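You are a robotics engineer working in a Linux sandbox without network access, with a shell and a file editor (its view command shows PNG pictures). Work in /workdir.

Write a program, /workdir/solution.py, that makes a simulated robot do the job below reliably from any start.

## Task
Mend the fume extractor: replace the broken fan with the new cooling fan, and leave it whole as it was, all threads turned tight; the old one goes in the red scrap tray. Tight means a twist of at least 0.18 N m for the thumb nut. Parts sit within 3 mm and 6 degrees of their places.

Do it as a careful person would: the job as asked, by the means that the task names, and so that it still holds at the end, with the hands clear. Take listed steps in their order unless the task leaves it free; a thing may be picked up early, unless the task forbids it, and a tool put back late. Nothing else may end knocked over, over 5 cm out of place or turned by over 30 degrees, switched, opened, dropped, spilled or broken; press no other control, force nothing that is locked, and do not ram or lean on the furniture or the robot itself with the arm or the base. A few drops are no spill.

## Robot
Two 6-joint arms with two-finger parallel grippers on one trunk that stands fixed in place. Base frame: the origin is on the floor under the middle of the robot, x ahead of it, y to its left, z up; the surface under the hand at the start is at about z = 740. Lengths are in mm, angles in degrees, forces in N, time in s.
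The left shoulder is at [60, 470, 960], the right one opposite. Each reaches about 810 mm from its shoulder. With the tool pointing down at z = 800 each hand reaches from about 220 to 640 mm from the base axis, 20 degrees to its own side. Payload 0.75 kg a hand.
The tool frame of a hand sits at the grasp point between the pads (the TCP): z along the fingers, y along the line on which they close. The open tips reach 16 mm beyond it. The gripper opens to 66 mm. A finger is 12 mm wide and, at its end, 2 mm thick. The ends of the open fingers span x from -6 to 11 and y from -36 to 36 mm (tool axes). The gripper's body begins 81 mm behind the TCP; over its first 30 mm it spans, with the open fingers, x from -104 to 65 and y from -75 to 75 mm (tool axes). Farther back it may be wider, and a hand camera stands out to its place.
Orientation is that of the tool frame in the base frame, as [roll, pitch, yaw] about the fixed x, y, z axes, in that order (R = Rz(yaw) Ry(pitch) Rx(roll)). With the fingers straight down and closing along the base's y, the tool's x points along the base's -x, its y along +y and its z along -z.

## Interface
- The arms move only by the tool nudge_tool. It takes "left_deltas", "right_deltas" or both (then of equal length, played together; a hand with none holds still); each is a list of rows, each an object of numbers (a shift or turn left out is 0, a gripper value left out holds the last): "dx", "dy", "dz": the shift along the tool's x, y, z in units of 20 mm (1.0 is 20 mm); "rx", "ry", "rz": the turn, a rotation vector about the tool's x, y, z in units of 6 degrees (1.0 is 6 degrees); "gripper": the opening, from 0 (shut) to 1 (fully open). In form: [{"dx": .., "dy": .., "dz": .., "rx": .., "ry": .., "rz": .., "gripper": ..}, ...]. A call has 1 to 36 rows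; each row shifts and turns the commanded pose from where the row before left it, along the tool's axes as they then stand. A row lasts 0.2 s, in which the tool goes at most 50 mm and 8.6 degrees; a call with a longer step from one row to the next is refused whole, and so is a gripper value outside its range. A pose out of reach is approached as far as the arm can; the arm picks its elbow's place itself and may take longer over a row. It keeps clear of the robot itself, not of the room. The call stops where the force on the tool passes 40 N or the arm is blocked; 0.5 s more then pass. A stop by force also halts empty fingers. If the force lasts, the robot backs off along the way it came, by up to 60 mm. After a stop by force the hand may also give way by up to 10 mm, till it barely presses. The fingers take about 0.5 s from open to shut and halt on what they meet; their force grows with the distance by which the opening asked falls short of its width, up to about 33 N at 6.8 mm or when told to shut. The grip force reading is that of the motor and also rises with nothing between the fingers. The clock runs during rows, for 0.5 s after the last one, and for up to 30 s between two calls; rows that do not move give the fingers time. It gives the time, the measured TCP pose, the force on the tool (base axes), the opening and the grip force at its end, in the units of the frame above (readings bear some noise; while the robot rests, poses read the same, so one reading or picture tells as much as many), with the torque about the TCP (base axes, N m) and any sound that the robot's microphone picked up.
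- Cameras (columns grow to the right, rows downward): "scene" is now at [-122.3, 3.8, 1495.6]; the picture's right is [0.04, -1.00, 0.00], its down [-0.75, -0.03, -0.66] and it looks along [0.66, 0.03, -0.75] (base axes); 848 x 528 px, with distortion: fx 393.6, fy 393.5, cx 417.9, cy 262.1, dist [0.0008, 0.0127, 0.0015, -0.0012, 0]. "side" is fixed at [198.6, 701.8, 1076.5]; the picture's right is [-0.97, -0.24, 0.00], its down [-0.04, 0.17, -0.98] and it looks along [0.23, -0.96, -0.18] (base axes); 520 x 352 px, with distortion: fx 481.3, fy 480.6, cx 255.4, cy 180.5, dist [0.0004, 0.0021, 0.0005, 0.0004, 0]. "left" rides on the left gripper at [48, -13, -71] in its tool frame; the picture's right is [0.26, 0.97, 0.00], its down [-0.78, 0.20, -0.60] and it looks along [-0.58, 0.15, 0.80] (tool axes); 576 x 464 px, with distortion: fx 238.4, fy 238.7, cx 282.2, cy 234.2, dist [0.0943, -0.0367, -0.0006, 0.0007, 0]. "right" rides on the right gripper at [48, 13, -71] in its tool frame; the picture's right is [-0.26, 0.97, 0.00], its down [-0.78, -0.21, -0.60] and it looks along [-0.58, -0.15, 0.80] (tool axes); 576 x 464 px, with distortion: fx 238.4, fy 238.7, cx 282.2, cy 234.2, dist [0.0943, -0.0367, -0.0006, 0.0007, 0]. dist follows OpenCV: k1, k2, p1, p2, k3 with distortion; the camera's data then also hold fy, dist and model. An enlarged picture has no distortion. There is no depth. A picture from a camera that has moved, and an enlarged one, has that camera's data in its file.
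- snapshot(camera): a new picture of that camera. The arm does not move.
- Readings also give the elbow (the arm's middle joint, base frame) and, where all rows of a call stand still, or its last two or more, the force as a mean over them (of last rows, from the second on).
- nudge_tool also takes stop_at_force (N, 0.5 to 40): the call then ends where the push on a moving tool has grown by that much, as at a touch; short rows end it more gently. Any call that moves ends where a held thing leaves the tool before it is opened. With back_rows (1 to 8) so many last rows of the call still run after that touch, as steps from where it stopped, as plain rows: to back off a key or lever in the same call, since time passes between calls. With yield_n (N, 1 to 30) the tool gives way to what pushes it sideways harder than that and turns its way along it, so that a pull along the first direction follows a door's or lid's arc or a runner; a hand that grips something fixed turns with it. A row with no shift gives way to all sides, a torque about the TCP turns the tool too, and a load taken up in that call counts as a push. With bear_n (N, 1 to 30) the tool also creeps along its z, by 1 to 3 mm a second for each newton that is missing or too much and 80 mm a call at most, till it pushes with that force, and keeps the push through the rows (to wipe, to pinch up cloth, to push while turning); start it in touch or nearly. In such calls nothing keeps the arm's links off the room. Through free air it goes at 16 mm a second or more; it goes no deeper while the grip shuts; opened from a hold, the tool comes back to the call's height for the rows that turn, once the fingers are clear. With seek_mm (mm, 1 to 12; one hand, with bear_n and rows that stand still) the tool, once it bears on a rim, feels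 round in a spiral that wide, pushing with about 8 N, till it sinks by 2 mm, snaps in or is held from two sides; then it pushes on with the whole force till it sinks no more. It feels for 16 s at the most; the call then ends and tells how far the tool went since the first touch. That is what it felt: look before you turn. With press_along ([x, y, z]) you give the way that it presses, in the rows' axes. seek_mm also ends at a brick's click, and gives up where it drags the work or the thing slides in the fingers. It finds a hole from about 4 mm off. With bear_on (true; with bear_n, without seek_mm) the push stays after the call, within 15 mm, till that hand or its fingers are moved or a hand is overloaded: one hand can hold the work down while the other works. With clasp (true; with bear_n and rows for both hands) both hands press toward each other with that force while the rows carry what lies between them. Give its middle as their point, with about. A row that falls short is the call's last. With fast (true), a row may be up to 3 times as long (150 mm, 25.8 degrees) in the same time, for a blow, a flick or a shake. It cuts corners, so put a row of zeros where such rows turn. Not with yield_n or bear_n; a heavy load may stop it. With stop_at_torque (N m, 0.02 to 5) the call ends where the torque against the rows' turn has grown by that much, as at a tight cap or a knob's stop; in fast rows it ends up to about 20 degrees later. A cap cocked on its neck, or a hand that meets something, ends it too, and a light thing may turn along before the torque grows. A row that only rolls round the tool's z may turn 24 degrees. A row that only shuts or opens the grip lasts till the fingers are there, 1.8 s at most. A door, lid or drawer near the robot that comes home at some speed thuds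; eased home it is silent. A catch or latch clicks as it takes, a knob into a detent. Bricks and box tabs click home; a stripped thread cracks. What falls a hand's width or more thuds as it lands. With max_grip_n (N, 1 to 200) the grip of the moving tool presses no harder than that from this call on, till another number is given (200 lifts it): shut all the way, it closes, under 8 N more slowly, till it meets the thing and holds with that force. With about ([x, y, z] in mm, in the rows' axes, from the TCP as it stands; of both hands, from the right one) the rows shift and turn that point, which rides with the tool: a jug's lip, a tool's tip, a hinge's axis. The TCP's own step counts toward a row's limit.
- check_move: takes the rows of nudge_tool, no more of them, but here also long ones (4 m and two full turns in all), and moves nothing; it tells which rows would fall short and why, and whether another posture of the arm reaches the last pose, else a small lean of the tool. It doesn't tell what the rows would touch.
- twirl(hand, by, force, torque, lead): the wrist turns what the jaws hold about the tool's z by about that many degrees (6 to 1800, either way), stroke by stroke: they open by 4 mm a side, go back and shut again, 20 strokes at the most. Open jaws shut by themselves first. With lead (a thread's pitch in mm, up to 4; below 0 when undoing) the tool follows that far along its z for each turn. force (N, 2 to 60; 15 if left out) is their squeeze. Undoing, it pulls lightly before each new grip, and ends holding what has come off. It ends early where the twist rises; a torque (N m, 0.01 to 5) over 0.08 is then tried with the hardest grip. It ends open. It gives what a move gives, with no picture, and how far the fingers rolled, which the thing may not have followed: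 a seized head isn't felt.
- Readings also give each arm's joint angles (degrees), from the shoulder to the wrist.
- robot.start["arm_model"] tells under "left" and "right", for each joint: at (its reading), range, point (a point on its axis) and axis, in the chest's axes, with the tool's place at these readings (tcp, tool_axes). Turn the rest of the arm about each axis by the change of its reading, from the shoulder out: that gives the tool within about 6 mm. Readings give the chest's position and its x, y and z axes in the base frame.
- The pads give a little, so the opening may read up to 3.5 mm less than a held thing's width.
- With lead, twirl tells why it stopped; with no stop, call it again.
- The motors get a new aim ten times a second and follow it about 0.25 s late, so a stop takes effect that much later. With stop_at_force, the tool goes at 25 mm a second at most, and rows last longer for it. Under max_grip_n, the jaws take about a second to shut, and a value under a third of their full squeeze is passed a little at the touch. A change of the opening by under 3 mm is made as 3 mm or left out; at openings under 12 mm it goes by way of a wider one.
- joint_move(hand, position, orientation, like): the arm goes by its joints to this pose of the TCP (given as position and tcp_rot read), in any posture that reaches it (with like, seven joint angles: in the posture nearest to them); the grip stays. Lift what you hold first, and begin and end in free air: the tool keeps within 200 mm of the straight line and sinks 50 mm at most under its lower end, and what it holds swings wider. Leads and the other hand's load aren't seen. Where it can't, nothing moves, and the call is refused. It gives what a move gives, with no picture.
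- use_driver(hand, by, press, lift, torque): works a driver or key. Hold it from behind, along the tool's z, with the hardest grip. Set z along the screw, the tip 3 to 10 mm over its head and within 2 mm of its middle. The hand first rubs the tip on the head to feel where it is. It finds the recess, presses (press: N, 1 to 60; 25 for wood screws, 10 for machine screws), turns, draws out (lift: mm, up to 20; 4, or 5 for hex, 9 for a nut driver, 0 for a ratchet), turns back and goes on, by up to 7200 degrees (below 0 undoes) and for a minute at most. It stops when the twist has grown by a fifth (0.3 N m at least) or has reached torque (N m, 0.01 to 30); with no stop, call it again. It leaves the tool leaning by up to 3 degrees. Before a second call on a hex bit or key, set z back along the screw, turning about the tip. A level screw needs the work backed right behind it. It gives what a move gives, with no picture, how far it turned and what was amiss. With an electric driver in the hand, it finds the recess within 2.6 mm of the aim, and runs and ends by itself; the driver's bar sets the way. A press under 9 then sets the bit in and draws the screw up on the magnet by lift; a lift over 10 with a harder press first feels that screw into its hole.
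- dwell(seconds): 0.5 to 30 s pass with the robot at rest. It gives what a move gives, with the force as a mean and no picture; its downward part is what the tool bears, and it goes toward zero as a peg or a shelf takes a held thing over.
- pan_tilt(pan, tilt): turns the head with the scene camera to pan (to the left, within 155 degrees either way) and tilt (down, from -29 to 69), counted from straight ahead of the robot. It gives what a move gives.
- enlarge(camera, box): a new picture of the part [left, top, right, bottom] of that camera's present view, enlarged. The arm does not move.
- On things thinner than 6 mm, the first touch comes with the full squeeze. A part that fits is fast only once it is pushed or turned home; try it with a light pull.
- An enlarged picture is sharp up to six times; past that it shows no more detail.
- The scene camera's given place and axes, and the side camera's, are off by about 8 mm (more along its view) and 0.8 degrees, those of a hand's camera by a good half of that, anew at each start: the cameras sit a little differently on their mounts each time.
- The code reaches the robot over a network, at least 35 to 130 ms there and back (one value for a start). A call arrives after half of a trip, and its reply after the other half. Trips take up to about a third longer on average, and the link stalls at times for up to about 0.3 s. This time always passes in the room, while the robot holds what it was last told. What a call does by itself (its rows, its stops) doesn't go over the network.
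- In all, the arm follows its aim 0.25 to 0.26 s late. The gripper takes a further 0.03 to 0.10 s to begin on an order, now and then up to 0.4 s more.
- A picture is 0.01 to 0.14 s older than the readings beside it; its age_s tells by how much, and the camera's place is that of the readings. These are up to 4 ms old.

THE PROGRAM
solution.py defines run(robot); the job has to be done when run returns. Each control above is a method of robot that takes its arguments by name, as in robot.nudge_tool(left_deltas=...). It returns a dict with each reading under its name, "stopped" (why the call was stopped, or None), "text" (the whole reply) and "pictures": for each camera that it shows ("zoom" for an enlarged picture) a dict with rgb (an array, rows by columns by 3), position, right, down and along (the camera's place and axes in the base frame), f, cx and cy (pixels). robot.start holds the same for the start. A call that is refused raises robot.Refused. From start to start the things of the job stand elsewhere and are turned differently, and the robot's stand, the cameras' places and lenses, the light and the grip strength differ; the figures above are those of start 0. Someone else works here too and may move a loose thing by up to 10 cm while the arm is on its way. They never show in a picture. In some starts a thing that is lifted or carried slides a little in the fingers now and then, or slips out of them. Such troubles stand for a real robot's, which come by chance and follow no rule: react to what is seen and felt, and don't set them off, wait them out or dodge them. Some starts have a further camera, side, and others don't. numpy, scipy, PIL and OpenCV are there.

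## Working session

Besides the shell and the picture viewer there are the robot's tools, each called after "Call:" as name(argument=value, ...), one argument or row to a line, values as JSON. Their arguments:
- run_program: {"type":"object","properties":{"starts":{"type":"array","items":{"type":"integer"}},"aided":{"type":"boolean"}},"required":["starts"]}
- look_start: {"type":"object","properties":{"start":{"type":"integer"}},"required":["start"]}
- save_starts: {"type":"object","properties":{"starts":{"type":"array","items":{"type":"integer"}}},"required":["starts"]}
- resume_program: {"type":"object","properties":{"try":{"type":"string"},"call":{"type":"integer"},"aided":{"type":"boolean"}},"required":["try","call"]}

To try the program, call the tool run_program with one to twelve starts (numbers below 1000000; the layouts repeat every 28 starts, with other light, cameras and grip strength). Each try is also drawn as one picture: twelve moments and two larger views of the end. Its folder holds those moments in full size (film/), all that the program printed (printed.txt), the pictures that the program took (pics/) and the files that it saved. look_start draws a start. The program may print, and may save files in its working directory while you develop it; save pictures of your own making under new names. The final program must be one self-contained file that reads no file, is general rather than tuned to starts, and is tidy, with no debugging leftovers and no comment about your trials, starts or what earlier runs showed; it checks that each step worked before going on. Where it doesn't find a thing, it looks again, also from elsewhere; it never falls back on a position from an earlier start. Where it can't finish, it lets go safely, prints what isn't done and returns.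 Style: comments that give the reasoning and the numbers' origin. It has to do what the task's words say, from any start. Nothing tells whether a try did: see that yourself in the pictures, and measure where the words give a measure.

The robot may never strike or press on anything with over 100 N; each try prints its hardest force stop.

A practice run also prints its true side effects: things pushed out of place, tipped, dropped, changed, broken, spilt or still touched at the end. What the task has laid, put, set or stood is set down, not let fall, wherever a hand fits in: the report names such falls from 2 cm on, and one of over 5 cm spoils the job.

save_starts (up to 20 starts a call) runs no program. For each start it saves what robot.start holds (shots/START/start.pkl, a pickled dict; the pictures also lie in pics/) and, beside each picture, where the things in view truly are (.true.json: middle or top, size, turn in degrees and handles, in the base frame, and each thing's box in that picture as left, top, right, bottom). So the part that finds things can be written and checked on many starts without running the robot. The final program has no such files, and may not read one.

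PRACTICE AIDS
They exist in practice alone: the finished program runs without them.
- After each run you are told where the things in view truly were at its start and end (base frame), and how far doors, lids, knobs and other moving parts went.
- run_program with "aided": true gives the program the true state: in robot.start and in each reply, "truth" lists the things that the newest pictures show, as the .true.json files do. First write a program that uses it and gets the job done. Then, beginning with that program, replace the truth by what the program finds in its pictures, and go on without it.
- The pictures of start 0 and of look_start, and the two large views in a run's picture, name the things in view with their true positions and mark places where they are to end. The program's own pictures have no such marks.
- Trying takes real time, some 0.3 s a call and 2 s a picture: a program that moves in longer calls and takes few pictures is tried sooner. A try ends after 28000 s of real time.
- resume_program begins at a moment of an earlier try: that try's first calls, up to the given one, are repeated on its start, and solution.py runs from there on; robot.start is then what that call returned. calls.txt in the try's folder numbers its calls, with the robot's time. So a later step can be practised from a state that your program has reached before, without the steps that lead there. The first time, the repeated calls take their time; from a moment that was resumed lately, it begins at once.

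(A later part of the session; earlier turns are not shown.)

```bash
cd /workdir/dev; ls; wc -l p[0-9]_*.py h.py; cat p8_*.py
```

```text
build.sh
calib.py
cl.sh
creep.py
e41.py
e42.py
e43.py
e44.py
e45.py
e46.py
e47.py
e48.py
e49.py
e50.py
e51.py
e52.py
e53.py
e54.py
e55.py
ed.py
f.sh
fingerset.pk
fo0.pk
fo1.pk
h.py
layerset.pk
lg.sh
lib.py
loady.py
mont.py
nl.sh
nutset.pk
off.py
old
p1_geom.py
p2_vision.py
p3_kin.py
p4_shapes.py
p5_hand.py
p6_bench.py
p7_plan.py
p8_job.py
pic.py
roll.pkl
sm.sh
sv.py
t10.py
t11.py
t12.py
t13.py
t14.py
t15.py
t20.py
t21.py
t22.py
t23.py
t24.py
t25.py
t26.py
t27.py
t28.py
t29.py
t30.py
t31.py
t32.py
t33.py
t34.py
t35.py
t36.py
t37.py
t38.py
t40.py
t41.py
t42.py
t43.py
t44.py
t45.py
t9.py
truth0.py
x.py
x1.txt
x2.txt
x3.txt
x4.txt
x5.txt
xu2.py
    86 p1_geom.py
   326 p2_vision.py
    45 p3_kin.py
   205 p4_shapes.py
   312 p5_hand.py
   430 p6_bench.py
   262 p7_plan.py
   709 p8_job.py
   110 h.py
  2485 total


# ----------------------------------------------------------------------------------------------
# The job
# ----------------------------------------------------------------------------------------------

FIRM, GENTLE = 200.0, 15.0  # grip limits in N: none, and enough to spin a free nut
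TOUCHING = np.zeros(3)  # the force for a move that may touch but isn't to push
TRIES = 7
FAILURES = (Trouble, ValueError, IndexError, cv2.error)  # the others come of a picture that shows too little for a fit
THREAD = 5.8  # mm above the grille at which a nut's thread begins to bear
STROKE = 300.0  # the wrist rolls 175 degrees either way; a stroke moves a nut by 0.8 mm
TWIST = 0.29  # N m, read twice; the joint's friction and the noise take up to 0.08 of that, and 0.18 is asked


class Job:
    def __init__(self, robot):
        self.bench = Bench(robot)
        self.plan = Planner(self.bench)
        self.home = None  # where the extractor stood at first
        self.fan_side = None  # the seat of the broken fan

    # -- getting about

    def cross(self, hand, goal, opening=None):
        """Go straight up to the height for travel, drawing in if the arm would be too stretched there, then to the goal."""
        rise = [hand.drawn_in(raised(hand.pose()), 7)] if hand.pose()[2, 3] < TRAVEL_Z - 5 else []
        hand.move(*rise, goal, opening=opening, step=35 if self.bench.load(hand) is None else 20, level=self.bench.has_loose_load(hand))

    def park(self, hand):
        """Beside the board, out of the other hand's and the scene camera's way."""
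        pose = hand.pose()
        lean = inv(levelled(pose @ DOWN, pose[2, 3])) @ pose if self.bench.has_loose_load(hand) else DOWN
        goal = upright((310, 420 * hand.side, 980), -10 * hand.side) @ lean
        if norm(hand.miss(goal)) > 40:
            self.cross(hand, goal)

    def travel(self, hand, goal, opening=None):
        """Come down on the goal from above."""
        self.park(self.bench.other(hand))
        self.cross(hand, raised(goal), opening)
        if goal[2, 3] < TRAVEL_Z:
            hand.move(goal, step=15)

    def whole_view(self):
        for hand in self.bench.hands:
            self.park(hand)
        points = self.bench.board_points(50, 20)
        return self.bench.scene_view([points, points + 100 * UP])

    def survey(self, *things):
        """Find the loose things: with the scene camera, and what that doesn't show with the hands' cameras."""
        bench = self.bench
        missing = bench.survey(self.whole_view(), things or bench.loose())
        for hand, x in [(hand, x) for x in (420, 320) for hand in bench.hands[::-1]]:
            if missing:
                self.travel(hand, self.lookout(hand, x, 160, bench.board))
                missing = bench.survey(hand.view(), missing)
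        for thing in missing:  # nothing is touched without another look, which then tells more
            thing.missed += 1
            if thing.local is None:
                raise Trouble(f"the {thing.name} was not found")

    def lookout(self, hand, x, y, target):
        """A pose high over the hand's side of the board, the camera looking toward the target."""
        way = target[:2, 3] - (x, y * hand.side)
        return hand.drawn_in(upright((x, y * hand.side, 930), np.degrees(np.arctan2(way[1], way[0]))) @ DOWN, 2 * SLACK)

    def calibrate(self, hand):
        """Learn how the hand's camera sits, and how far the arm is from its readings."""
        base = self.bench.base
        x, y = base.pose()[:2, 3]
        for nearer, aside in ((0, 140), (90, 130), (140, 40), (40, 190)):
            self.travel(hand, self.lookout(hand, min(x, 430) - nearer, y * hand.side + aside, base.pose()), opening=66)
            try:
                hand.find_fingers()
                return self.bench.look(hand, base, within=45, least=0.7)  # 6 degrees at 250 mm, and 15 mm
            except Trouble as trouble:
                print(f"Looking from elsewhere, since {trouble}.")
        raise Trouble(f"the {hand.name} hand's camera could not be calibrated")

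    def get_ready(self):
        bench = self.bench
        for hand in bench.hands:
            hand.rebase()
            self.park(hand)
        bench.level_scene()
        self.survey(bench.base)
        for hand in bench.hands:
            self.calibrate(hand)
        self.survey()
        self.home = bench.base.pose()

    # -- taking and leaving things

    def straddle(self, hand, thing, tool):
        """Bring the open fingers over the thing on their way to this pose, looking after each move.

        They clear the cover by only 4 mm, and one that came down on it would topple its loose
        layers. So there they first dip just past its top, which does no harm."""
        bench, root = self.bench, thing.root()
        grip, depth = inv(thing.pose()) @ tool, thing.top() - tool[2, 3] + TIP
        up = unit(UP - tool[:3, 1] * tool[2, 1])  # along the pads, also where the thing lies aslant

        def tips_at(height):
            return shift(*(depth + height) * up) @ thing.pose() @ grip

        def offset():
            """Along the pads, and toward one of them."""
            view = bench.look(hand, root)
            if root is not thing:
                bench.measure(view, thing, [1.5, 1.5, 3, 2, 2, 2 if thing.period else 0])
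            across = hand.pose()[:3, 1]
            return np.abs([np.cross(across, up), across] @ hand.miss(tips_at(0)))
        self.travel(hand, tips_at(44), self.plan.opening(thing))
        bench.look(hand, root)
        for _ in range(4):
            hand.place(tips_at(9), within=2, height=3, tries=2)
            for _ in range(3):
                if np.all(offset() < (2.5 if thing.period else 1.5, 1)):
                    break
                hand.place(tips_at(9), within=0.7, height=4, tries=1)
            if thing.period != 180:
                return
            hand.move(tips_at(-4), step=4, force=TOUCHING)
            if offset()[1] < 3 and hand.miss(tips_at(-4))[2] < 3:
                return
        raise Trouble(f"the fingers don't get past the top of the {thing.name}")

    def grasp(self, hand, thing, tool):
        """Bring the tool to this pose on the thing and take hold."""
        root, grip = thing.root(), inv(thing.pose()) @ tool
        self.straddle(hand, thing, tool)
        hand.move(thing.pose() @ grip, step=6, force=TOUCHING)
        if abs(hand.miss(thing.pose() @ grip)[2]) > 2:
            hand.move(thing.pose() @ grip, force=TOUCHING)
        if hand.miss(thing.pose() @ grip)[2] > 4.5:
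            raise Trouble(f"the fingers did not get down beside the {thing.name}")
        hand.play([hand.rest(), 0], max_grip_n=FIRM)
        if not self.holds(hand, thing):
            raise Trouble(f"the fingers did not close on the {thing.name}")
        thing.put(hand, inv(hand.pose()) @ thing.pose())
        root.doubt = np.maximum(root.doubt, [1, 1, 0, 0, 0, 1])

    def holds(self, hand, thing):
        """The pads give a little, so the gap may read 3.5 mm less than the thing's width."""
        width = 2 * (self.bench.stack if thing is self.bench.base else thing).half[1]
        return width - 4 < hand.gap() < width + 2.5

    def lift(self, hand, height):
        """Straight up and slowly, to clear pegs and studs."""
        hand.move(shift(z=height) @ hand.pose(), step=4, force=UP * 0.5)

    def sinks_to(self, hand, goal):
        hand.move(goal, step=3, force=TOUCHING)
        return hand.miss(goal)[2] < 6

    def release(self, hand, thing, host=None):
        """Open and go up till the fingers are clear."""
        bench = self.bench
        pose = thing.pose()
        hand.play([hand.rest(), self.plan.opening(thing)])
        if host is None:
            bench.lay(thing, pose, 2)
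        else:
            thing.put(host, inv(host.pose()) @ pose)
            thing.fallen = False
            host.doubt = np.maximum(host.doubt, [1, 1, 0, 0, 0, 1])
        hand.move(shift(z=thing.top() + TIP + 12 - hand.pose()[2, 3]) @ hand.pose(), step=7, force=TOUCHING)

    def pick(self, thing, stop, lean=36):
        """Take the thing so that it can be left at the stop with no more lean, if need be by way of free spots.

        Gives the hand and the pose that was chosen at the stop."""
        grips = self.plan.grips(thing, lean)
        for _ in range(4):
            choice = self.plan.fetch(thing, grips, stop)
            if choice is not None:
                return self.take(thing, *choice)
            self.set_down(*self.take(thing, *self.plan.relay(thing, grips, stop)))
        raise Trouble(f"the {thing.name} gets no nearer to its place")

    def take(self, thing, hand, grip, poses):
        on_studs = thing.fallen or thing.period == 180 and thing.host is self.bench.base  # or may be
        self.grasp(hand, thing, poses[0] @ grip)
        self.lift(hand, 68 if on_studs else 16)
        self.bench.look(hand)
        return hand, poses[1]

    def put_aside(self, hand, looking=True):
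        """Set the hand's load down on the nearest free spot, if need be the way that it lay before."""
        thing = self.bench.load(hand)
        for stop in (self.plan.aside(thing), self.plan.free_spots(thing, thing.pose()[:3, 3])):
            choice = self.plan.choose(thing, [inv(thing.local)], stop, hands=[hand])
            if choice is not None:
                return self.set_down(hand, choice[2][0], stop.host, looking)
        raise Trouble(f"there is no room for the {thing.name}")

    def move_aside(self, thing, lean=36):
        stop = self.plan.aside(thing)
        # A layer hides the pile from the camera, and a thing that is being turned over tumbles once it is let go.
        self.set_down(*self.pick(thing, stop, lean), stop.host, looking=stop.host is None and not thing.fallen)

    def set_down(self, hand, pose, host=None, looking=True):
        """Leave the hand's load at this pose on the board, in the tray or on a pile."""
        bench, thing = self.bench, self.bench.load(hand)
        local = pose if host is None else inv(host.pose()) @ pose

        def at(height):
            return shift(z=height) @ (local if host is None else host.pose() @ local) @ inv(thing.local)
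        self.travel(hand, at(25 if looking and host is None else 55))
        if looking:
            bench.look(hand, host)
            hand.move(at(8), step=8)
        for height in [-3] if looking else range(46, -4, -7):  # by feel, in steps that can't press hard
            if not self.sinks_to(hand, at(height)):
                break
        self.release(hand, thing, host)
        if looking:
            view = bench.look(hand, thing.root())
            if host is not None:
                bench.measure(view, thing, [5, 5, 3, 3, 3, 5], reach=10)

    def land(self, hand, seat, top, observe):
        """Lower the load onto pins whose tips are `top` mm over its seat, till it is well on them.

        Their tips guide it from about 1.5 mm off. Where it stays up, the soft arm presses with 6 N at most,
        and the next try aims a little aside, since the cameras may be out by as much."""
        base, thing = self.bench.base, self.bench.load(hand)
        ends = np.outer(SIDES, [0.8 * thing.half[0] * bool(thing.period), 0, 0])

        def tips():
            return base.pose() @ shift(*aside, top) @ seat

        def offsets():
            return apply(inv(tips()) @ thing.pose(), ends) - ends

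        def is_on():
            observe()
            return offsets()[:, 2].max() < -2
        for aside in ((0, 0), (0, 0), (0, 1), (0, -1), (1, 0), (-1, 0)):
            hand.place(shift(z=5) @ tips() @ inv(thing.local), step=4, within=2, height=2.5, tries=2)
            for _ in range(5):
                observe()
                if np.linalg.norm(offsets()[:, :2], axis=1).max() < 0.8:
                    break
                hand.trim(thing.pose(), tips())
            for _ in range(int((offsets()[:, 2].mean() + 10) / 1.5)):
                if offsets()[:, 2].mean() > -3.5:
                    hand.trim(thing.pose(), tips(), sink=1.5)
            if is_on():
                return
            if thing.period != 180:  # the cover would swing in the fingers once one end had found its stud
                hand.seek()
                if is_on():
                    return
            hand.move(shift(z=7 - offsets()[:, 2].min()) @ hand.pose(), step=3, force=TOUCHING)
        raise Trouble(f"the {thing.name} does not go on its pins")

    # -- sliding the extractor

    def slide(self, goal):
        """At 10 N it is too heavy to carry, so it is slid, with 6 N of its weight taken off its rubber feet."""
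        bench, base = self.bench, self.bench.base
        choice = self.plan.slide_plan(goal)
        if choice is None:
            raise Trouble("the extractor can't be slid to its place")
        hand, grip = choice
        self.grasp(hand, base, base.pose() @ grip)
        pull = 3.0
        for _ in range(6):
            start = levelled(base.pose(), BOARD_Z)
            if near(start, goal, 8, 6):
                break
            way = goal[:3, 3] - start[:3, 3]
            count = int(max(norm(way) / 5, angle_of(inv(start) @ goal) / 2.5)) + 1
            hand.move(*(between(start, goal, k / count) @ inv(base.local) for k in range(1, count + 1)),
                      force=min(pull, norm(way) / 1.5) * unit(way) + 6 * UP)
            # The soft arm stops 2.5 mm short for each newton that is missing.
            pull = np.clip(pull + (goal - base.pose())[:3, 3] @ unit(way) / 2.5, 0, 14)
        self.release(hand, base)
        bench.lay(base, base.pose(), 6)
        bench.look(hand, base, within=30)

    def make_room(self):
        """Bring the extractor within reach, and the new fan out of its way first if it has to be."""
        bench, fan = self.bench, self.bench.new_fan
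        for _ in range(5):
            goal = self.plan.working_pose()
            if goal is None:
                self.set_down(*self.pick(fan, self.plan.free_spots(fan, (bench.tray.pose()[:3, 3] + fan.pose()[:3, 3]) / 2)))
            elif near(bench.base.pose(), goal, 10, 8):
                return
< truncated lines 391-505 >
...  if tight and lift < 3.5:  # the camera is good to about 2 mm in height
                nut.local = nut_seat(side)
                return hand.move(shift(z=30) @ hand.pose(), step=10)
        raise Trouble("the nut does not come tight")

    def spin_on(self, hand, nut):
        """One quick, light stroke; tells whether the nut got hard to turn before its end."""
        hand.place(self.stroke_start(hand, nut, STROKE), tries=2)
        aim = hand.rest()
        pressed = aim + hand.pushing(aim, -3 * UP)
        snug = hand.play([aim, 0, pressed, hand.rolled(pressed, STROKE)], max_grip_n=GENTLE, stop_at_torque=0.15)
        back = hand.rest()
        hand.play([back, self.plan.opening(nut), np.r_[back[:5], aim[5]]])
        return snug

    def tighten(self, hand, nut):
        """One stroke with the full grip, in steps that shrink as the twist grows; tells whether the nut is tight.

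        Once it is snug the twist grows by up to 0.027 N m a degree, and at 0.45 N m the whole extractor would turn."""
        hand.place(self.stroke_start(hand, nut, STROKE) @ shift(-1), tries=2)  # nearer the middle of the pads
        first = hand.rest()
        hand.play([first, 0], max_grip_n=FIRM)
        start, turned, twists = hand.pose(), 0.0, [0.0, 0.0]
        while turned < STROKE - 10 and min(twists[-2:]) < TWIST and self.holds(hand, nut) and norm(hand.miss(start)[:2]) < 6:
            step = np.clip((0.4 - max(twists[-3:])) / 0.027, 2.0, 13.0)
            hand.play([hand.rolled(hand.aim, step)] * 2)
            turned += step
            twists.append(hand.read("torque")[2])
        tight = min(twists[-2:]) >= TWIST and self.holds(hand, nut)
        back = hand.rest()
        hand.play([back, self.plan.opening(nut), np.r_[back[:5], first[5]]])
        return tight

    # -- the cover and the fans

    def open_cover(self):
        for piece in self.bench.cover():
            if piece.host is self.bench.base:
                self.move_aside(piece)

    def find_broken(self):
        bench, base = self.bench, self.bench.base
        for hand in bench.hands:
            self.park(hand)
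        view = bench.scene_view(apply(base.pose(), [(120 * x, 70 * y, z) for x, y in SQUARE for z in (0, 100)]))
        broken = [side for side in SIDES if not bench.is_white(view, base.pose() @ fan_seat(side))]
        if len(broken) != 1:
            raise Trouble("it is not plain which fan is broken")
        self.fan_side = broken[0]
        bench.old_fan.put(base, fan_seat(self.fan_side))
        bench.kept_fan.put(base, fan_seat(-self.fan_side))

    def scrap_fan(self):
        bench = self.bench
        if bench.old_fan.host is not bench.tray:
            self.set_down(*self.pick(bench.old_fan, self.plan.in_tray()), bench.tray)

    def fit_fan(self):
        bench, base, fan = self.bench, self.bench.base, self.bench.new_fan
        hand, pose = self.pick(fan, self.plan.on_pegs(self.fan_side), lean=23)
        seat = inv(base.pose()) @ pose
        # The fans stand only 1 mm apart, so it passes its neighbour's top 3 mm farther out.
        for height in (70, 30, 14):
            goal = base.pose() @ shift(3 * self.fan_side, 0, height) @ seat @ inv(fan.local)
            if height == 70:
                self.travel(hand, goal)
            else:
                hand.move(goal, step=8)
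            bench.look(hand, base)
        self.land(hand, seat, 6, lambda: bench.look(hand, base))  # the pegs are 6 mm high
        hand.move(base.pose() @ seat @ shift(z=-3) @ inv(fan.local), step=2.5, force=TOUCHING)
        self.release(hand, fan, base)
        bench.measure(bench.look(hand, base, without=fan), fan, [3, 3, 4, 4, 4, 4])
        off = inv(seat) @ fan.local
        if norm(off[:3, 3]) > 2 or angle_of(off) > 4:
            raise Trouble("the new fan does not sit on its pegs")
        fan.local = seat

    def watch_cover(self, piece):
        """The cover hides the base from its own hand's camera, so two other cameras compare them.

        Neither tells distance well, but they look from different sides."""
        bench, base = self.bench, self.bench.base
        hand, guess = piece.host, piece.pose()
        points = [apply(t.pose(), [(x * t.half[0], y * t.half[1], z) for x, y in SQUARE for z in (0, 50)]) for t in (base, piece)]
        information, pull = [], []
        for view, tilt in ((bench.scene_view(points), 0.15), (bench.other(hand).close_view(points), 3)):
            hiders = view.hiders + [(make_jaws(hand.gap()).joined(GRIPPER), inv(view.pose) @ hand.pose())]
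            fit = sight(bench.masked(view, hiders, base), base.shape(True), base.shape(), base.pose(), 20, [10, 10, 10, tilt, tilt, 3])
            if fit.share > GOOD_FIT:
                view.pose = base.pose() @ inv(fit.pose) @ view.pose
                fit = sight(bench.masked(view, hiders, piece), piece.shape(True), piece.shape(), guess, 8, [4, 4, 4, 3, 3, 3])
            if fit.share > GOOD_FIT:
                information.append(fit.information)
                pull.append(fit.information @ twist(inv(guess) @ fit.pose))
        if not information:
            raise Trouble(f"the {piece.name} can't be made out from the side")
        stiffness = np.diag(1 / np.r_[5, 5, 2, np.radians([3, 3, 3])] ** 2)
        piece.local = piece.local @ untwist(np.linalg.solve(sum(information) + stiffness, sum(pull)))

    def put_on_studs(self, piece):
        bench, base, top = self.bench, self.bench.base, STUD_TOP - piece.seat[2, 3]
        hand, pose = self.pick(piece, Stop([base.pose() @ piece.seat], base), lean=23)
        self.travel(hand, pose @ shift(z=top + 17) @ inv(piece.local))
        watcher, (x, y) = bench.other(hand), pose[:2, 3]
        post = self.lookout(watcher, x - 30, y * watcher.side + 270, pose) @ shift(z=20) @ turn("y", 18)
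        watcher.move(watcher.drawn_in(post, SLACK), step=40)
        for _ in range(3):
            self.watch_cover(piece)
            self.land(hand, piece.seat, top, lambda: self.watch_cover(piece))
            # From here the studs guide it, and a correction would only jam it. Their play lets the
            # shroud's rim catch on the fans, so it first goes just past their tops.
            seated = shift(z=pose[2, 3] - piece.pose()[2, 3]) @ hand.pose()
            if all(self.sinks_to(hand, shift(z=height) @ seated) for height in (FAN_H - 10, -2)):
                self.release(hand, piece, base)
                piece.local = piece.seat
                return
            self.lift(hand, top + 9 - hand.miss(seated)[2])
        raise Trouble(f"the {piece.name} does not go down on the studs")

    def close_cover(self):
        for piece in self.bench.cover()[::-1]:
            if piece.host is not self.bench.base:
                self.put_on_studs(piece)
        self.bench.cover()

    # -- what has fallen

    def likely_places(self):
        """Where the things fell, then where the scene camera shows their colours."""
        bench = self.bench
        yield from (thing.middle() for thing in bench.fallen())
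        for thing in bench.fallen():
            yield from bench.patches(bench.unlike(self.whole_view(), thing), thing)[:3]

    def find_fallen(self):
        """Look closely and from several sides till some of the fallen things show; others may lie under them."""
        visited = []
        for place in self.likely_places():
            if any(norm((place - other)[:2]) < 40 for other in visited):
                continue
            visited.append(place)
            hand = max(self.bench.hands, key=lambda hand: hand.slack(shift(*place) @ DOWN))
            for yaw in (0, -65, 65):
                post = upright((max(place[0], 320), place[1], 960), hand.bearing(shift(*place)) + yaw * hand.side) @ shift(-40) @ DOWN
                try:
                    self.travel(hand, hand.drawn_in(post, SLACK), opening=66)
                except Trouble as trouble:
                    print(f"Looking from elsewhere, since {trouble}.")
                    continue
                seen = self.bench.spot(hand, place)
                if seen:
                    return seen
        raise Trouble(f"the fallen {self.bench.fallen()[0].name} was not found")

    def settle(self, thing):
        """A fallen thing can stay as it is if it lies face up: free on the board, or at its place on the studs."""
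        bench, base, pose = self.bench, self.bench.base, thing.pose()
        if not thing.fallen or thing.tip or tilt_of(pose) > 10:
            return
        off = (inv(base.pose()) @ pose)[:3, 3]
        for side, nut in bench.nuts.items():
            lift = off - nut_seat(side)[:3, 3]
            if nut is thing and norm(lift[:2]) < 7 and lift[2] < 10:
                nut.put(base, nut_seat(side, np.clip(lift[2], 0, THREAD)))
                nut.fallen = False
        if thing in bench.layers and norm(off - thing.seat[:3, 3]) < 4:
            for layer in bench.layers[bench.layers.index(thing):]:  # nothing else could hold it at that height
                layer.put(base, layer.seat)
                layer.fallen = False
        elif abs(pose[2, 3] - BOARD_Z) < 7 and self.plan.room(thing, pose[None])[0] > 5:
            thing.fallen = False
            bench.lay(thing, pose, 3)

    def drag(self, thing):
        """Draw a thing that can't be gripped as it lies a little way with the shut fingertips."""
        hand, tool, way = self.plan.drag_plan(thing)
        touch = inv(thing.pose()) @ tool
        self.travel(hand, shift(z=thing.top() - tool[2, 3] + 55) @ tool, opening=66)
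        self.bench.look(hand, thing)
        tool = thing.pose() @ touch
        hand.move(shift(z=12) @ tool, opening=0, step=8)
        self.sinks_to(hand, tool)
        sink = (tool[2, 3] - TIP - BOARD_Z - thing.height) * (20 < tilt_of(thing.pose()) < 78)
        hand.move(shift(*way - sink * UP) @ tool, step=3, force=4 * unit(way) - 5 * UP)
        hand.move(raised(hand.pose()), step=10, force=TOUCHING)
        thing.local = shift(*way) @ thing.local

    def retrieve(self):
        """Get all that has fallen to lie face up and free, the uppermost first."""
        bench, rounds = self.bench, itertools.count()
        while bench.fallen():
            if next(rounds) == 12:
                raise Trouble("what has fallen does not come to lie face up")
            seen = self.find_fallen()
            bench.see_clutter(self.whole_view())
            for thing in seen:
                self.settle(thing)
            if any(thing.fallen for thing in seen):
                thing = min((thing for thing in seen if thing.fallen), key=lambda thing: (thing.fumbled, -thing.middle()[2]))
                thing.fumbled += 1
                if self.plan.choose(thing, self.plan.grips(thing, max(LEANS)), Stop([thing.pose()])) is None:
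                    self.drag(thing)
                else:
                    self.move_aside(thing, max(LEANS))
                thing.fumbled -= 1

    # -- the whole

    def stand_back(self):
        """Leave what is gripped but not carried, note what has slipped out, and take the hands out of the way."""
        bench = self.bench
        for hand in bench.hands:
            thing = bench.load(hand)
            if thing is bench.base:
                self.release(hand, thing)
            elif thing is not None and self.holds(hand, thing):
                self.lift(hand, max(TRAVEL_Z - hand.pose()[2, 3], 0))
            elif thing is not None:
                print(f"The {thing.name} has slipped out of the hand.")
                bench.drop(thing)
            if bench.load(hand) is None and hand.gap() < 36:
                hand.play([hand.rest(), 38])
        for hand in sorted(bench.hands, key=lambda hand: -hand.pose()[2, 3]):
            self.park(hand)

    def empty_hands(self):
        bench = self.bench
        for hand in bench.hands:
            if bench.load(hand) is not None:
                with contextlib.suppress(Trouble):  # then it counts as missed
                    bench.look(hand)
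                bench.see_clutter(self.whole_view())
                self.put_aside(hand, looking=False)
                self.park(hand)

    def recover(self):
        """See where things are now, and get all that is loose to lie face up on the board."""
        bench = self.bench
        self.empty_hands()
        for thing in (*bench.loose(), *bench.nuts.values()):
            if thing.missed > 1 and thing.local is not None and thing not in (bench.base, bench.tray):
                bench.drop(thing)
        if not bench.fallen():  # or it might cover what is looked for
            self.survey()
        self.retrieve()
        bench.clutter = bench.clutter[:0]

    def check_work(self):
        """With the hands clear, see that the parts are still where they were put."""
        bench = self.bench
        self.survey()
        for part in (bench.old_fan, bench.stack, *bench.nuts.values()):
            bench.measure(bench.scene_view(apply(part.host.pose(), part.host.shape().tops)), part, [3, 3, 3, 3, 3, 3])

    def attempt(self, step):
        """Do a step; after trouble, stand back, see where things are now and try it again."""
        for tried in range(TRIES):
            try:
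                if tried:
                    self.stand_back()
                if tried and self.home is not None:
                    self.recover()
                return step()
            except FAILURES as trouble:
                print(f"Try {tried + 1} failed, since {trouble}.")
        raise Trouble(f"{TRIES} tries failed")

    def give_up(self):
        for step in (self.stand_back, self.empty_hands):
            try:
                step()
            except FAILURES as trouble:
                print(f"The hands may not be clear, since {trouble}.")

    def steps(self):
        return [("find the things", self.get_ready),
                ("bring the extractor within reach", self.make_room),
                ("take off the first nut", lambda: self.unscrew(-1)),
                ("take off the second nut", lambda: self.unscrew(1)),
                ("lift off the cover", self.open_cover),
                ("find the broken fan", self.find_broken),
                ("put the broken fan in the scrap tray", self.scrap_fan),
                ("fit the new fan", self.fit_fan),
                ("put the cover back", self.close_cover),
                ("screw on the first nut", lambda: self.screw_on(1)),
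                ("screw on the second nut", lambda: self.screw_on(-1)),
                ("slide the extractor back", self.slide_home),
                ("check the work", self.check_work)]


def run(robot):
    job = Job(robot)
    steps = job.steps()
    for done, (_, step) in enumerate(steps):
        try:
            job.attempt(step)
        except Trouble:
            job.give_up()
            print("Not done: " + "; ".join(name for name, _ in steps[done:]) + ".")
            return
    print("The extractor is mended and the broken fan lies in the scrap tray.")
```

```bash
cd /workdir/dev; cat p1_*.py p2_*.py; cat ed.py build.sh f.sh
```

```text
import contextlib
import itertools

import cv2
import numpy as np
from scipy.spatial import ConvexHull
from scipy.spatial.transform import Rotation

# ----------------------------------------------------------------------------------------------
# Frames. A pose is a 4 x 4 matrix; lengths are in mm, angles in degrees unless a name says "rad".
# ----------------------------------------------------------------------------------------------


def frame(rot=None, pos=(0, 0, 0)):
    T = np.eye(4)
    if rot is not None:
        T[:3, :3] = rot
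    T[:3, 3] = pos
    return T


def shift(x=0.0, y=0.0, z=0.0):
    return frame(pos=(x, y, z))


def turn(axes, angles):
    return frame(Rotation.from_euler(axes, angles, degrees=True).as_matrix())


def upright(pos, yaw):
    return shift(*pos) @ turn("z", yaw)


def inv(T):
    return frame(T[:3, :3].T, -T[:3, :3].T @ T[:3, 3])


def apply(T, points):
    return np.asarray(points, float) @ T[:3, :3].T + T[:3, 3]


def levelled(T, z):
    return upright((T[0, 3], T[1, 3], z), yaw_of(T))


def between(A, B, share):
    return frame((A @ untwist(share * twist(inv(A) @ B)))[:3, :3], A[:3, 3] + share * (B[:3, 3] - A[:3, 3]))


def twist(T):
    """A small pose as six numbers: its shift, then its rotation vector in radians."""
    return np.r_[T[:3, 3], Rotation.from_matrix(T[:3, :3]).as_rotvec()]


def untwist(v):
    return frame(Rotation.from_rotvec(v[3:]).as_matrix(), v[:3])


def yaw_of(T):
    return float(np.degrees(np.arctan2(T[1, 0], T[0, 0])))


def tilt_of(T):
    """Angle between the pose's z axis and the vertical, whichever way it points."""
    return float(np.degrees(np.arccos(min(1.0, abs(T[2, 2])))))


def angle_of(T):
    return float(np.degrees(np.linalg.norm(twist(T)[3:])))


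def near(A, B, distance, angle):
    return norm(A[:3, 3] - B[:3, 3]) < distance and angle_of(inv(A) @ B) < angle


def wrap(angle, period=360.0):
    return (angle + period / 2) % period - period / 2


def norm(v):
    return float(np.linalg.norm(v))


def unit(v):
    v = np.asarray(v, float)
    return v / np.maximum(np.linalg.norm(v, axis=-1, keepdims=True), 1e-9)


# ----------------------------------------------------------------------------------------------
# Pictures and the fitting of shapes to their edges
# ----------------------------------------------------------------------------------------------

# Each edge of a shape says how its inner side differs from its outer one, as weights on the
# logarithms of red, green and blue. Such differences don't depend on brightness or colour cast.
DARK = (-1 / 3, -1 / 3, -1 / 3)
LIGHT = (1 / 3, 1 / 3, 1 / 3)
DULL = (0.0, 0.0, -1.0)  # black against grey as well as against blue
BLUE = (-1.0, 0.0, 1.0)
WARM = (1.0, 0.0, -1.0)
YELLOW = (0.4, 0.6, -1.0)
RED = (1.0, -1.0, 0.0)
UP = np.array([0.0, 0.0, 1.0])


class View:
    """One picture with its lens and the best guess of its camera's pose."""

    def __init__(self, picture):
        self.rgb = np.asarray(picture["rgb"])
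        self.f = np.array([picture["f"], picture.get("fy", picture["f"])], float)
        self.c = np.array([picture["cx"], picture["cy"]], float)
        self.dist = np.array(picture["dist"] if picture.get("dist") is not None else [0] * 5, float)
        axes = np.stack([picture["right"], picture["down"], picture["along"]], 1)
        self.pose = frame(Rotation.from_matrix(axes).as_matrix(), picture["position"])
        self.smooth = cv2.GaussianBlur(self.rgb.astype(np.float32), (0, 0), 0.8)
        self.size = np.array(self.rgb.shape[1::-1], float)
        self.hiders = []  # (shape, pose in the camera's frame) of what may stand in the way

    def lens(self, points):
        """Pixels of points that are given in the camera's frame."""
        z = np.maximum(points[..., 2], 1.0)
        x, y = np.clip(points[..., 0] / z, -2, 2), np.clip(points[..., 1] / z, -2, 2)
        k1, k2, p1, p2, k3 = self.dist
        r2 = np.minimum(x * x + y * y, 2.6)  # the polynomial folds back outside the picture
        s = 1 + r2 * (k1 + r2 * (k2 + r2 * k3))
        u = x * s + 2 * p1 * x * y + p2 * (r2 + 2 * x * x)
        v = y * s + p1 * (r2 + 2 * y * y) + 2 * p2 * x * y
        return np.stack([u, v], -1) * self.f + self.c

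    def project(self, points):
        return self.lens(apply(inv(self.pose), points))

    def box(self, points, margin):
        pixels = self.project(np.reshape(points, (-1, 3)))
        return np.r_[np.maximum(pixels.min(0) - margin, 0), np.minimum(pixels.max(0) + margin, self.size)]

    def rays(self, pixels):
        """Directions in the camera's frame."""
        K = np.array([[self.f[0], 0, self.c[0]], [0, self.f[1], self.c[1]], [0, 0, 1]])
        xy = cv2.undistortPoints(np.asarray(pixels, float).reshape(-1, 1, 2), K, self.dist)[:, 0]
        return np.c_[xy, np.ones(len(xy))]

    def on_level(self, pixels, z):
        rays = self.rays(pixels) @ self.pose[:3, :3].T
        return self.pose[:3, 3] + rays * ((z - self.pose[2, 3]) / np.minimum(rays[:, 2], -1e-3))[:, None]

    def inside(self, pixels, margin=0.0):
        return np.all((pixels >= margin) & (pixels <= self.size - 1 - margin), axis=-1)

    def hidden(self, points):
        """Which of these points (in the camera's frame) lie behind something that is known."""
        hidden = np.zeros(len(points), bool)
        for other, place in self.hiders:
            hidden |= other.hides(inv(place)[:3, 3], apply(inv(place), points), 0.0)
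        return hidden

    def shows(self, points):
        points = apply(inv(self.pose), points)
        return (points[:, 2] > 15) & self.inside(self.lens(points), 1) & ~self.hidden(points)

    def tones(self, points):
        """Logarithms of red, green and blue where these points lie; 12 keeps the grain in black down."""
        return np.log(self.colours(self.project(points)) + 12)

    def colours(self, pixels):
        pixels = np.asarray(pixels, np.float32)
        grid = pixels.reshape(-1, pixels.shape[-2], 2)
        out = cv2.remap(self.smooth, grid, None, cv2.INTER_LINEAR, borderMode=cv2.BORDER_REPLICATE)
        return out.reshape(pixels.shape[:-1] + (3,))


def outline(half_x, half_y, radius, step, centre=(0, 0)):
    """Points and outward normals round a rectangle with rounded corners (or round a circle)."""
    points, normals = [], []
    for k, (sx, sy) in enumerate(((1, 1), (-1, 1), (-1, -1), (1, -1))):
        corner = np.array([sx * (half_x - radius), sy * (half_y - radius)])
        count = max(2, int(round(radius * np.pi / 2 / step)))
        for a in (k + (np.arange(count) + 0.5) / count) * np.pi / 2:
            normals.append([np.cos(a), np.sin(a)])
            points.append(corner + radius * np.array(normals[-1]))
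        side = np.array([np.cos((k + 1) * np.pi / 2), np.sin((k + 1) * np.pi / 2)])
        length = 2 * ((half_y if k % 2 else half_x) - radius)
        count = int(round(length / step))
        for s in (np.arange(count) + 0.5) / max(count, 1) * length:
            normals.append(side)
            points.append(corner + radius * side + s * np.array([-side[1], side[0]]))
    return np.array(points) + centre, np.array(normals)


def along_line(start, end, step):
    count = max(1, int(round(norm(np.subtract(end, start)) / step)))
    return np.add(start, np.outer((np.arange(count) + 0.5) / count, np.subtract(end, start)))


class Shape:
    """The edges by which a thing is known in a picture, and the convex blocks that it fills."""

    def __init__(self):
        # A row: point, direction, a step to the inner side, the normal of the face on that side,
        # the contrast, and how many mm the true edge may lie off the drawn one.
        self.edges = np.zeros((0, 16))
        # The same for round bars, with their radius as a 17th number: their two side lines
        # depend on where they are seen from.
        self.rods = np.zeros((0, 17))
        self.blocks = []  # each a set of planes: outward normal and distance
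        self.tops = np.zeros((0, 3))  # points on its upper faces, which a hand must keep clear of

    def add(self, points, along, inward, face, contrast, slack):
        columns = [np.broadcast_to(c, (len(points), 3)) for c in (points, along, inward, face, contrast)]
        self.edges = np.vstack([self.edges, np.hstack(columns + [np.full((len(points), 1), slack)])])

    def ring(self, half_x, half_y, radius, z, contrast, side="top", centre=(0, 0), step=4.0, slack=0.1):
        """A level outline. Its inner side is the flat "top", or the wall "above" or "below" it.

        Only where they stand against the background, a top's outline is a "rim" and a wall's lower end a "foot"."""
        xy, out = outline(half_x, half_y, radius, step, centre)
        out = np.c_[out, np.zeros(len(out))]
        inward, face = {"top": (-out, UP), "rim": (-out, -out), "above": (UP, out), "below": (-UP, out),
                        "foot": (UP, UP + 0.17 * out)}[side]
        self.add(np.c_[xy, np.full(len(xy), z)], np.cross(UP, out), inward, face, contrast, slack)

    def circle(self, radius, z, contrast, side="top", centre=(0, 0), step=3.0, slack=0.1):
        self.ring(radius, radius, radius, z, contrast, side, centre, step, slack)

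    def line(self, start, end, inward, face, contrast, step=3.0, slack=0.1):
        self.add(along_line(start, end, step), unit(np.subtract(end, start)), unit(inward), unit(face), contrast, slack)

    def rod(self, start, end, radius, contrast, step=3.0, slack=0.1):
        points = along_line(start, end, step)
        rest = np.r_[unit(np.subtract(end, start)), np.zeros(6), contrast, slack, radius]
        self.rods = np.vstack([self.rods, np.c_[points, np.tile(rest, (len(points), 1))]])

    def block(self, half_x, half_y, radius, z0, z1, centre=(0, 0)):
        a = np.arange(16) * np.pi / 8
        out = np.c_[np.cos(a), np.sin(a)]
        reach = np.abs(out) @ [half_x - radius, half_y - radius] + radius + out @ np.array(centre, float)
        self.blocks.append(np.vstack([np.c_[out, np.zeros(16), reach], [0, 0, 1, z1], [0, 0, -1, -z0]]))
        for inset in np.arange(0, min(half_x, half_y), 14.0):
            xy = outline(half_x - inset, half_y - inset, max(radius - inset, 0), 12.0, centre)[0]
            self.tops = np.vstack([self.tops, np.c_[xy, np.full(len(xy), z1)]])

    def hull(self, points):
        self.blocks.append(np.unique(ConvexHull(points).equations.round(6), axis=0) * [1, 1, 1, -1])

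    def grown(self, by):
        """Its blocks alone, larger by so many mm all round."""
        shape = Shape()
        shape.blocks = [planes + [0, 0, 0, by] for planes in self.blocks]
        return shape

    def clearance(self, poses, points):
        """For each of its poses, about how far its blocks stay from the points."""
        if len(points) == 0:
            return np.full(len(poses), np.inf)
        local = (points - poses[:, None, :3, 3]) @ poses[:, :3, :3]
        return np.min([(local @ planes[:, :3].T - planes[:, 3]).max(2).min(1) for planes in self.blocks], 0)

    def joined(self, other, pose=np.eye(4)):
        """This shape with another one that stands at `pose` in it."""
        both, edges, rods = Shape(), other.edges.copy(), other.rods.copy()
        for rows in (edges, rods):
            rows[:, :12] = (rows[:, :12].reshape(-1, 3) @ pose[:3, :3].T).reshape(-1, 12)
            rows[:, :3] += pose[:3, 3]
        both.edges, both.rods = np.vstack([self.edges, edges]), np.vstack([self.rods, rods])
        both.blocks = self.blocks + [(planes * [1, 1, 1, -1]) @ inv(pose) * [1, 1, 1, -1] for planes in other.blocks]
        both.tops = np.vstack([self.tops, apply(pose, other.tops)])
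        return both

    def edges_from(self, eye):
        rows = [self.edges]
        to_eye, along, radius = eye - self.rods[:, :3], self.rods[:, 3:6], self.rods[:, 16:]
        across = to_eye - along * np.sum(to_eye * along, 1, keepdims=True)
        near = np.minimum(radius / np.maximum(np.linalg.norm(across, axis=1, keepdims=True), 1e-6), 0.9)
        for sign in (-1, 1):
            out = near * unit(across) + sign * np.sqrt(1 - near ** 2) * np.cross(along, unit(across))
            rows.append(np.c_[self.rods[:, :3] + radius * out, along, -out, unit(across), self.rods[:, 12:16]])
        rows = np.vstack(rows)
        # a face that is seen at under 7 degrees is too narrow to give a clean edge
        return rows[np.sum(unit(eye - rows[:, :3]) * rows[:, 9:12], 1) > 0.12]

    def hides(self, eye, points, grown):
        """Which points can't be seen from the eye, with the blocks grown by so many mm."""
        hidden = np.zeros(len(points), bool)
        for planes in self.blocks:
            room = planes[:, 3] + grown - points @ planes[:, :3].T
            rate = (eye - points) @ planes[:, :3].T
            t = room / np.where(np.abs(rate) < 1e-9, 1e-9, rate)
            enter = np.max(np.where(rate < -1e-9, t, 0), 1)
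            leave = np.min(np.where(rate < -1e-9, 1, t), 1)
            hidden |= enter < np.minimum(leave, 1)
        return hidden


def visible_edges(view, shape, seen, margin=3.0):
    """The shape's edges that the view shows when the shape stands at `seen` in the camera's frame.

    Gives their points in the camera's frame, their pixels, their normals in the picture (pointing
    to the inner side), contrasts and slacks."""
    eye = inv(seen)[:3, 3]
    rows = shape.edges_from(eye)
    rows = rows[~shape.hides(eye, rows[:, :3], -0.35)]
    points = apply(seen, rows[:, :3])
    pixels = view.lens(points)
    keep = (points[:, 2] > 15) & view.inside(pixels, margin) & ~view.hidden(points)
    rows, points, pixels = rows[keep], points[keep], pixels[keep]
    along = unit(view.lens(points + 0.1 * rows[:, 3:6] @ seen[:3, :3].T) - pixels)
    inward = view.lens(points + 0.1 * rows[:, 6:9] @ seen[:3, :3].T) - pixels
    normals = np.c_[-along[:, 1], along[:, 0]]
    normals *= np.where(np.sum(normals * inward, 1) < 0, -1, 1)[:, None]
    return points, pixels, normals, rows[:, 12:15], rows[:, 15]


def edge_candidates(view, pixels, normals, contrasts, reach):
    """Up to three edges of the right kind within `reach` pixels along each normal.

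    Gives their offsets in pixels and their strengths (0 where there is none)."""
    span = int(np.ceil(reach)) + 4
    steps = np.arange(-span, span + 1.0)
    along = np.c_[-normals[:, 1], normals[:, 0]]
    line = pixels[:, None] + steps[:, None] * normals[:, None]
    colour = sum(view.colours(line + k * along[:, None]) for k in (-1.2, 0, 1.2)) / 3
    tone = np.einsum("nsc,nc->ns", np.log(colour + 12), contrasts)
    rise = np.zeros_like(tone)
    rise[:, 2:-2] = tone[:, 4:] - tone[:, :-4]
    # The place comes from the plain colour gradient, since the logarithm would pull it to the dark side.
    slope = np.zeros_like(tone)
    slope[:, 1:-1] = np.linalg.norm(colour[:, 2:] - colour[:, :-2], axis=2)
    peak = np.zeros(tone.shape, bool)
    peak[:, 1:-1] = (slope[:, 1:-1] >= slope[:, :-2]) & (slope[:, 1:-1] > slope[:, 2:])
    strength = np.where(peak & (rise > 0.09) & (np.abs(steps) <= span - 4) & view.inside(line, 1), rise, 0)
    best = np.clip(np.argsort(-strength, 1)[:, :3], 1, 2 * span - 1)
    before, at, after = (np.take_along_axis(slope, best + k, 1) for k in (-1, 0, 1))
    fraction = np.clip(0.5 * (before - after) / np.minimum(before - 2 * at + after, -1e-6), -0.5, 0.5)
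    strength = np.take_along_axis(strength, best, 1)
    return steps[best] + fraction, np.where(strength > 0.3 * strength[:, :1], strength, 0)


class Fit:
    """What a fit found: the pose, the share of visible edges that matched, and its firmness."""

    def __init__(self, pose, share=0.0, count=0, information=np.zeros((6, 6))):
        self.pose, self.share, self.count, self.information = pose, share, count, information


def fit_shape(view, shape, guess, spread, reaches, prior=None):
    """Move the shape from `guess` (base frame) till its edges lie on those in the view.

    spread: how far (three mm, three degrees, in the shape's axes) the pose may lie from `prior`.
    reaches: how many mm around each edge is searched, round by round."""
    pose, prior = guess, guess if prior is None else prior
    stiffness = np.diag(1 / np.maximum(np.r_[spread[:3], np.radians(spread[3:])], 1e-4) ** 2)
    for reach in reaches:
        seen = inv(view.pose) @ pose
        points, pixels, normals, contrasts, slack = visible_edges(view, shape, seen)
        if len(points) < 12:
            return Fit(pose)
        scale = view.f[0] / np.median(points[:, 2])
        window, noise = max(reach * scale, 2.5), np.hypot(0.35, slack * scale)
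        offsets, strengths = edge_candidates(view, pixels, normals, contrasts, window)
        local = apply(inv(seen), points)
        moves = [np.broadcast_to(e, local.shape) for e in np.eye(3)] + [np.cross(e, local) / 50 for e in np.eye(3)]
        slopes = [np.sum((view.lens(points + 0.05 * m @ seen[:3, :3].T) - pixels) * normals, 1) / 0.05 for m in moves]
        slopes = np.stack(slopes, 1) * [1, 1, 1, 50, 50, 50]
        step, away = np.zeros(6), twist(inv(prior) @ pose)
        for width in (1.0, 0.7, 0.5, 0.35, 0.25):
            # Each sample pulls toward its nearest candidate, the less the farther off that is.
            limit = np.maximum(window * width * 1.3, 3.5 * noise)
            misses = np.where(strengths > 0, offsets - (slopes @ step)[:, None], 1e6)
            miss = np.take_along_axis(misses, np.argmin(np.abs(misses), 1)[:, None], 1)[:, 0]
            weights = np.maximum(1 - (miss / limit) ** 2, 0) ** 2 / np.maximum(noise, limit / 5) ** 2
            weights *= 0.25  # neighbouring samples share their errors
            information = slopes.T @ (weights[:, None] * slopes)
            step += np.linalg.solve(information + stiffness, slopes.T @ (weights * miss) - stiffness @ (away + step))
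        pose = pose @ untwist(step)
    matched = np.abs(miss) < 3 * noise
    return Fit(pose, float(matched.mean()), int(matched.sum()), information)


def slide_shape(view, shape, guess, reach):
    """Slide the shape's picture by up to `reach` mm to where most edges fit; gives pose and score."""
    seen = inv(view.pose) @ guess
    points, pixels, normals, contrasts, _ = visible_edges(view, shape, seen)
    if len(points) < 8:
        return guess, 0.0
    pick = np.linspace(0, len(points) - 1, min(len(points), 160)).astype(int)
    pixels, normals, contrasts = pixels[pick], normals[pick], contrasts[pick]
    middle = points.mean(0)
    scale = view.f[0] / middle[2]
    gap = max(2.0, reach * scale / 14)
    steps = np.arange(-14, 15) * min(gap, reach * scale / 14)
    slides = np.stack(np.meshgrid(steps, steps), -1).reshape(-1, 2)
    at = pixels[:, None] + slides
    rise = np.log((view.colours(at + gap * normals[:, None]) + 12) / (view.colours(at - gap * normals[:, None]) + 12))
    scores = np.clip(np.einsum("nsc,nc->ns", rise, contrasts), -0.3, 0.5).mean(0) / 0.5
    best = np.argmax(scores)
    before, after = unit(view.rays(view.lens(middle) + np.array([[0, 0], slides[best]])))
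    return view.pose @ untwist(np.r_[0, 0, 0, np.cross(before, after)]) @ seen, float(scores[best])


def sight(view, plain, full, guess, reach, spread, tries=12):
    """Fit a shape that may be up to `reach` mm from the guess: right there, else roughly first.

    Parallel edges can trap a fit, so a poor one is tried again from starts scattered within the spread."""
    fine, scatter = (3, 2, 1.5, 0.8, 0.6), np.random.default_rng(0)
    fits = [fit_shape(view, full, guess, spread, fine)]
    for k in range(tries):
        if max(fit.share for fit in fits) < (0.88 if k < 6 else 0.75):
            start = guess @ untwist((k > 1) * scatter.normal(0, 0.6, 6) * np.r_[spread[:3], np.radians(spread[3:])])
            start = slide_shape(view, plain, start, reach)[0] if k else start
            rough = fit_shape(view, plain, start, spread, (6, 4, 3, 2) if reach > 6 else (3, 2))
            fits.append(fit_shape(view, full, rough.pose, spread, fine, start if k < 2 else rough.pose))
    return max(fits, key=lambda fit: fit.share - 0.004 * norm(fit.pose[:3, 3] - guess[:3, 3]) - 0.008 * angle_of(inv(guess) @ fit.pose))
def sub(f,a,b):
    f='/workdir/dev/'+f; s=open(f).read(); assert s.count(a)==1,(f,s.count(a),a); open(f,'w').write(s.replace(a,b))
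def cut(f,a,b,new):
    f='/workdir/dev/'+f; s=open(f).read(); i=s.index(a); j=s.index(b,i) if b else len(s); open(f,'w').write(s[:i]+new+s[j:])
#!/bin/bash
# usage: build.sh 'python code for run' -> solution.py = program parts + harness + that code
cd /workdir
(cat dev/p[0-9]_*.py dev/h.py; echo; echo "$1") > solution.py
python3 -c "import ast;ast.parse(open('/workdir/solution.py').read())"
#!/bin/bash
# f.sh run from to [keep-regex of T things]
grep -v "fit \|err \|^ \|^Trace\|^$\|\]   [lr] " /workdir/runs/$1/log.txt | awk -F'[][ ]' -v a=$2 -v b=$3 '/^\[/{p=($2>=a && $2<=b)} p' | grep -v "lift \|release\|stand_back\|survey\|Traceback\|retrieve\|set_down\|grasp\|^During" | python3 -c "
import sys,re
keep='${4:-nut}'
for l in sys.stdin:
    l=re.sub(' +',' ',l.rstrip().replace('array','').replace('<run_path>.',''))
    if ' T ' in l:
        h,t=l.split(' T '); t=[w for w in t.split() if re.match(keep,w)]
        if not t: continue
        l=h+' T '+' '.join(t)
    l=re.sub(r'(\d)\.\d*',r'\1',l) if 'choose' in l else l
    if 'RECO' in l: l=re.sub(r'\[\(.*?\)(.*)',lambda m:m.group(0).split(')')[0]+')',l)
    print(l[:170])
"
```

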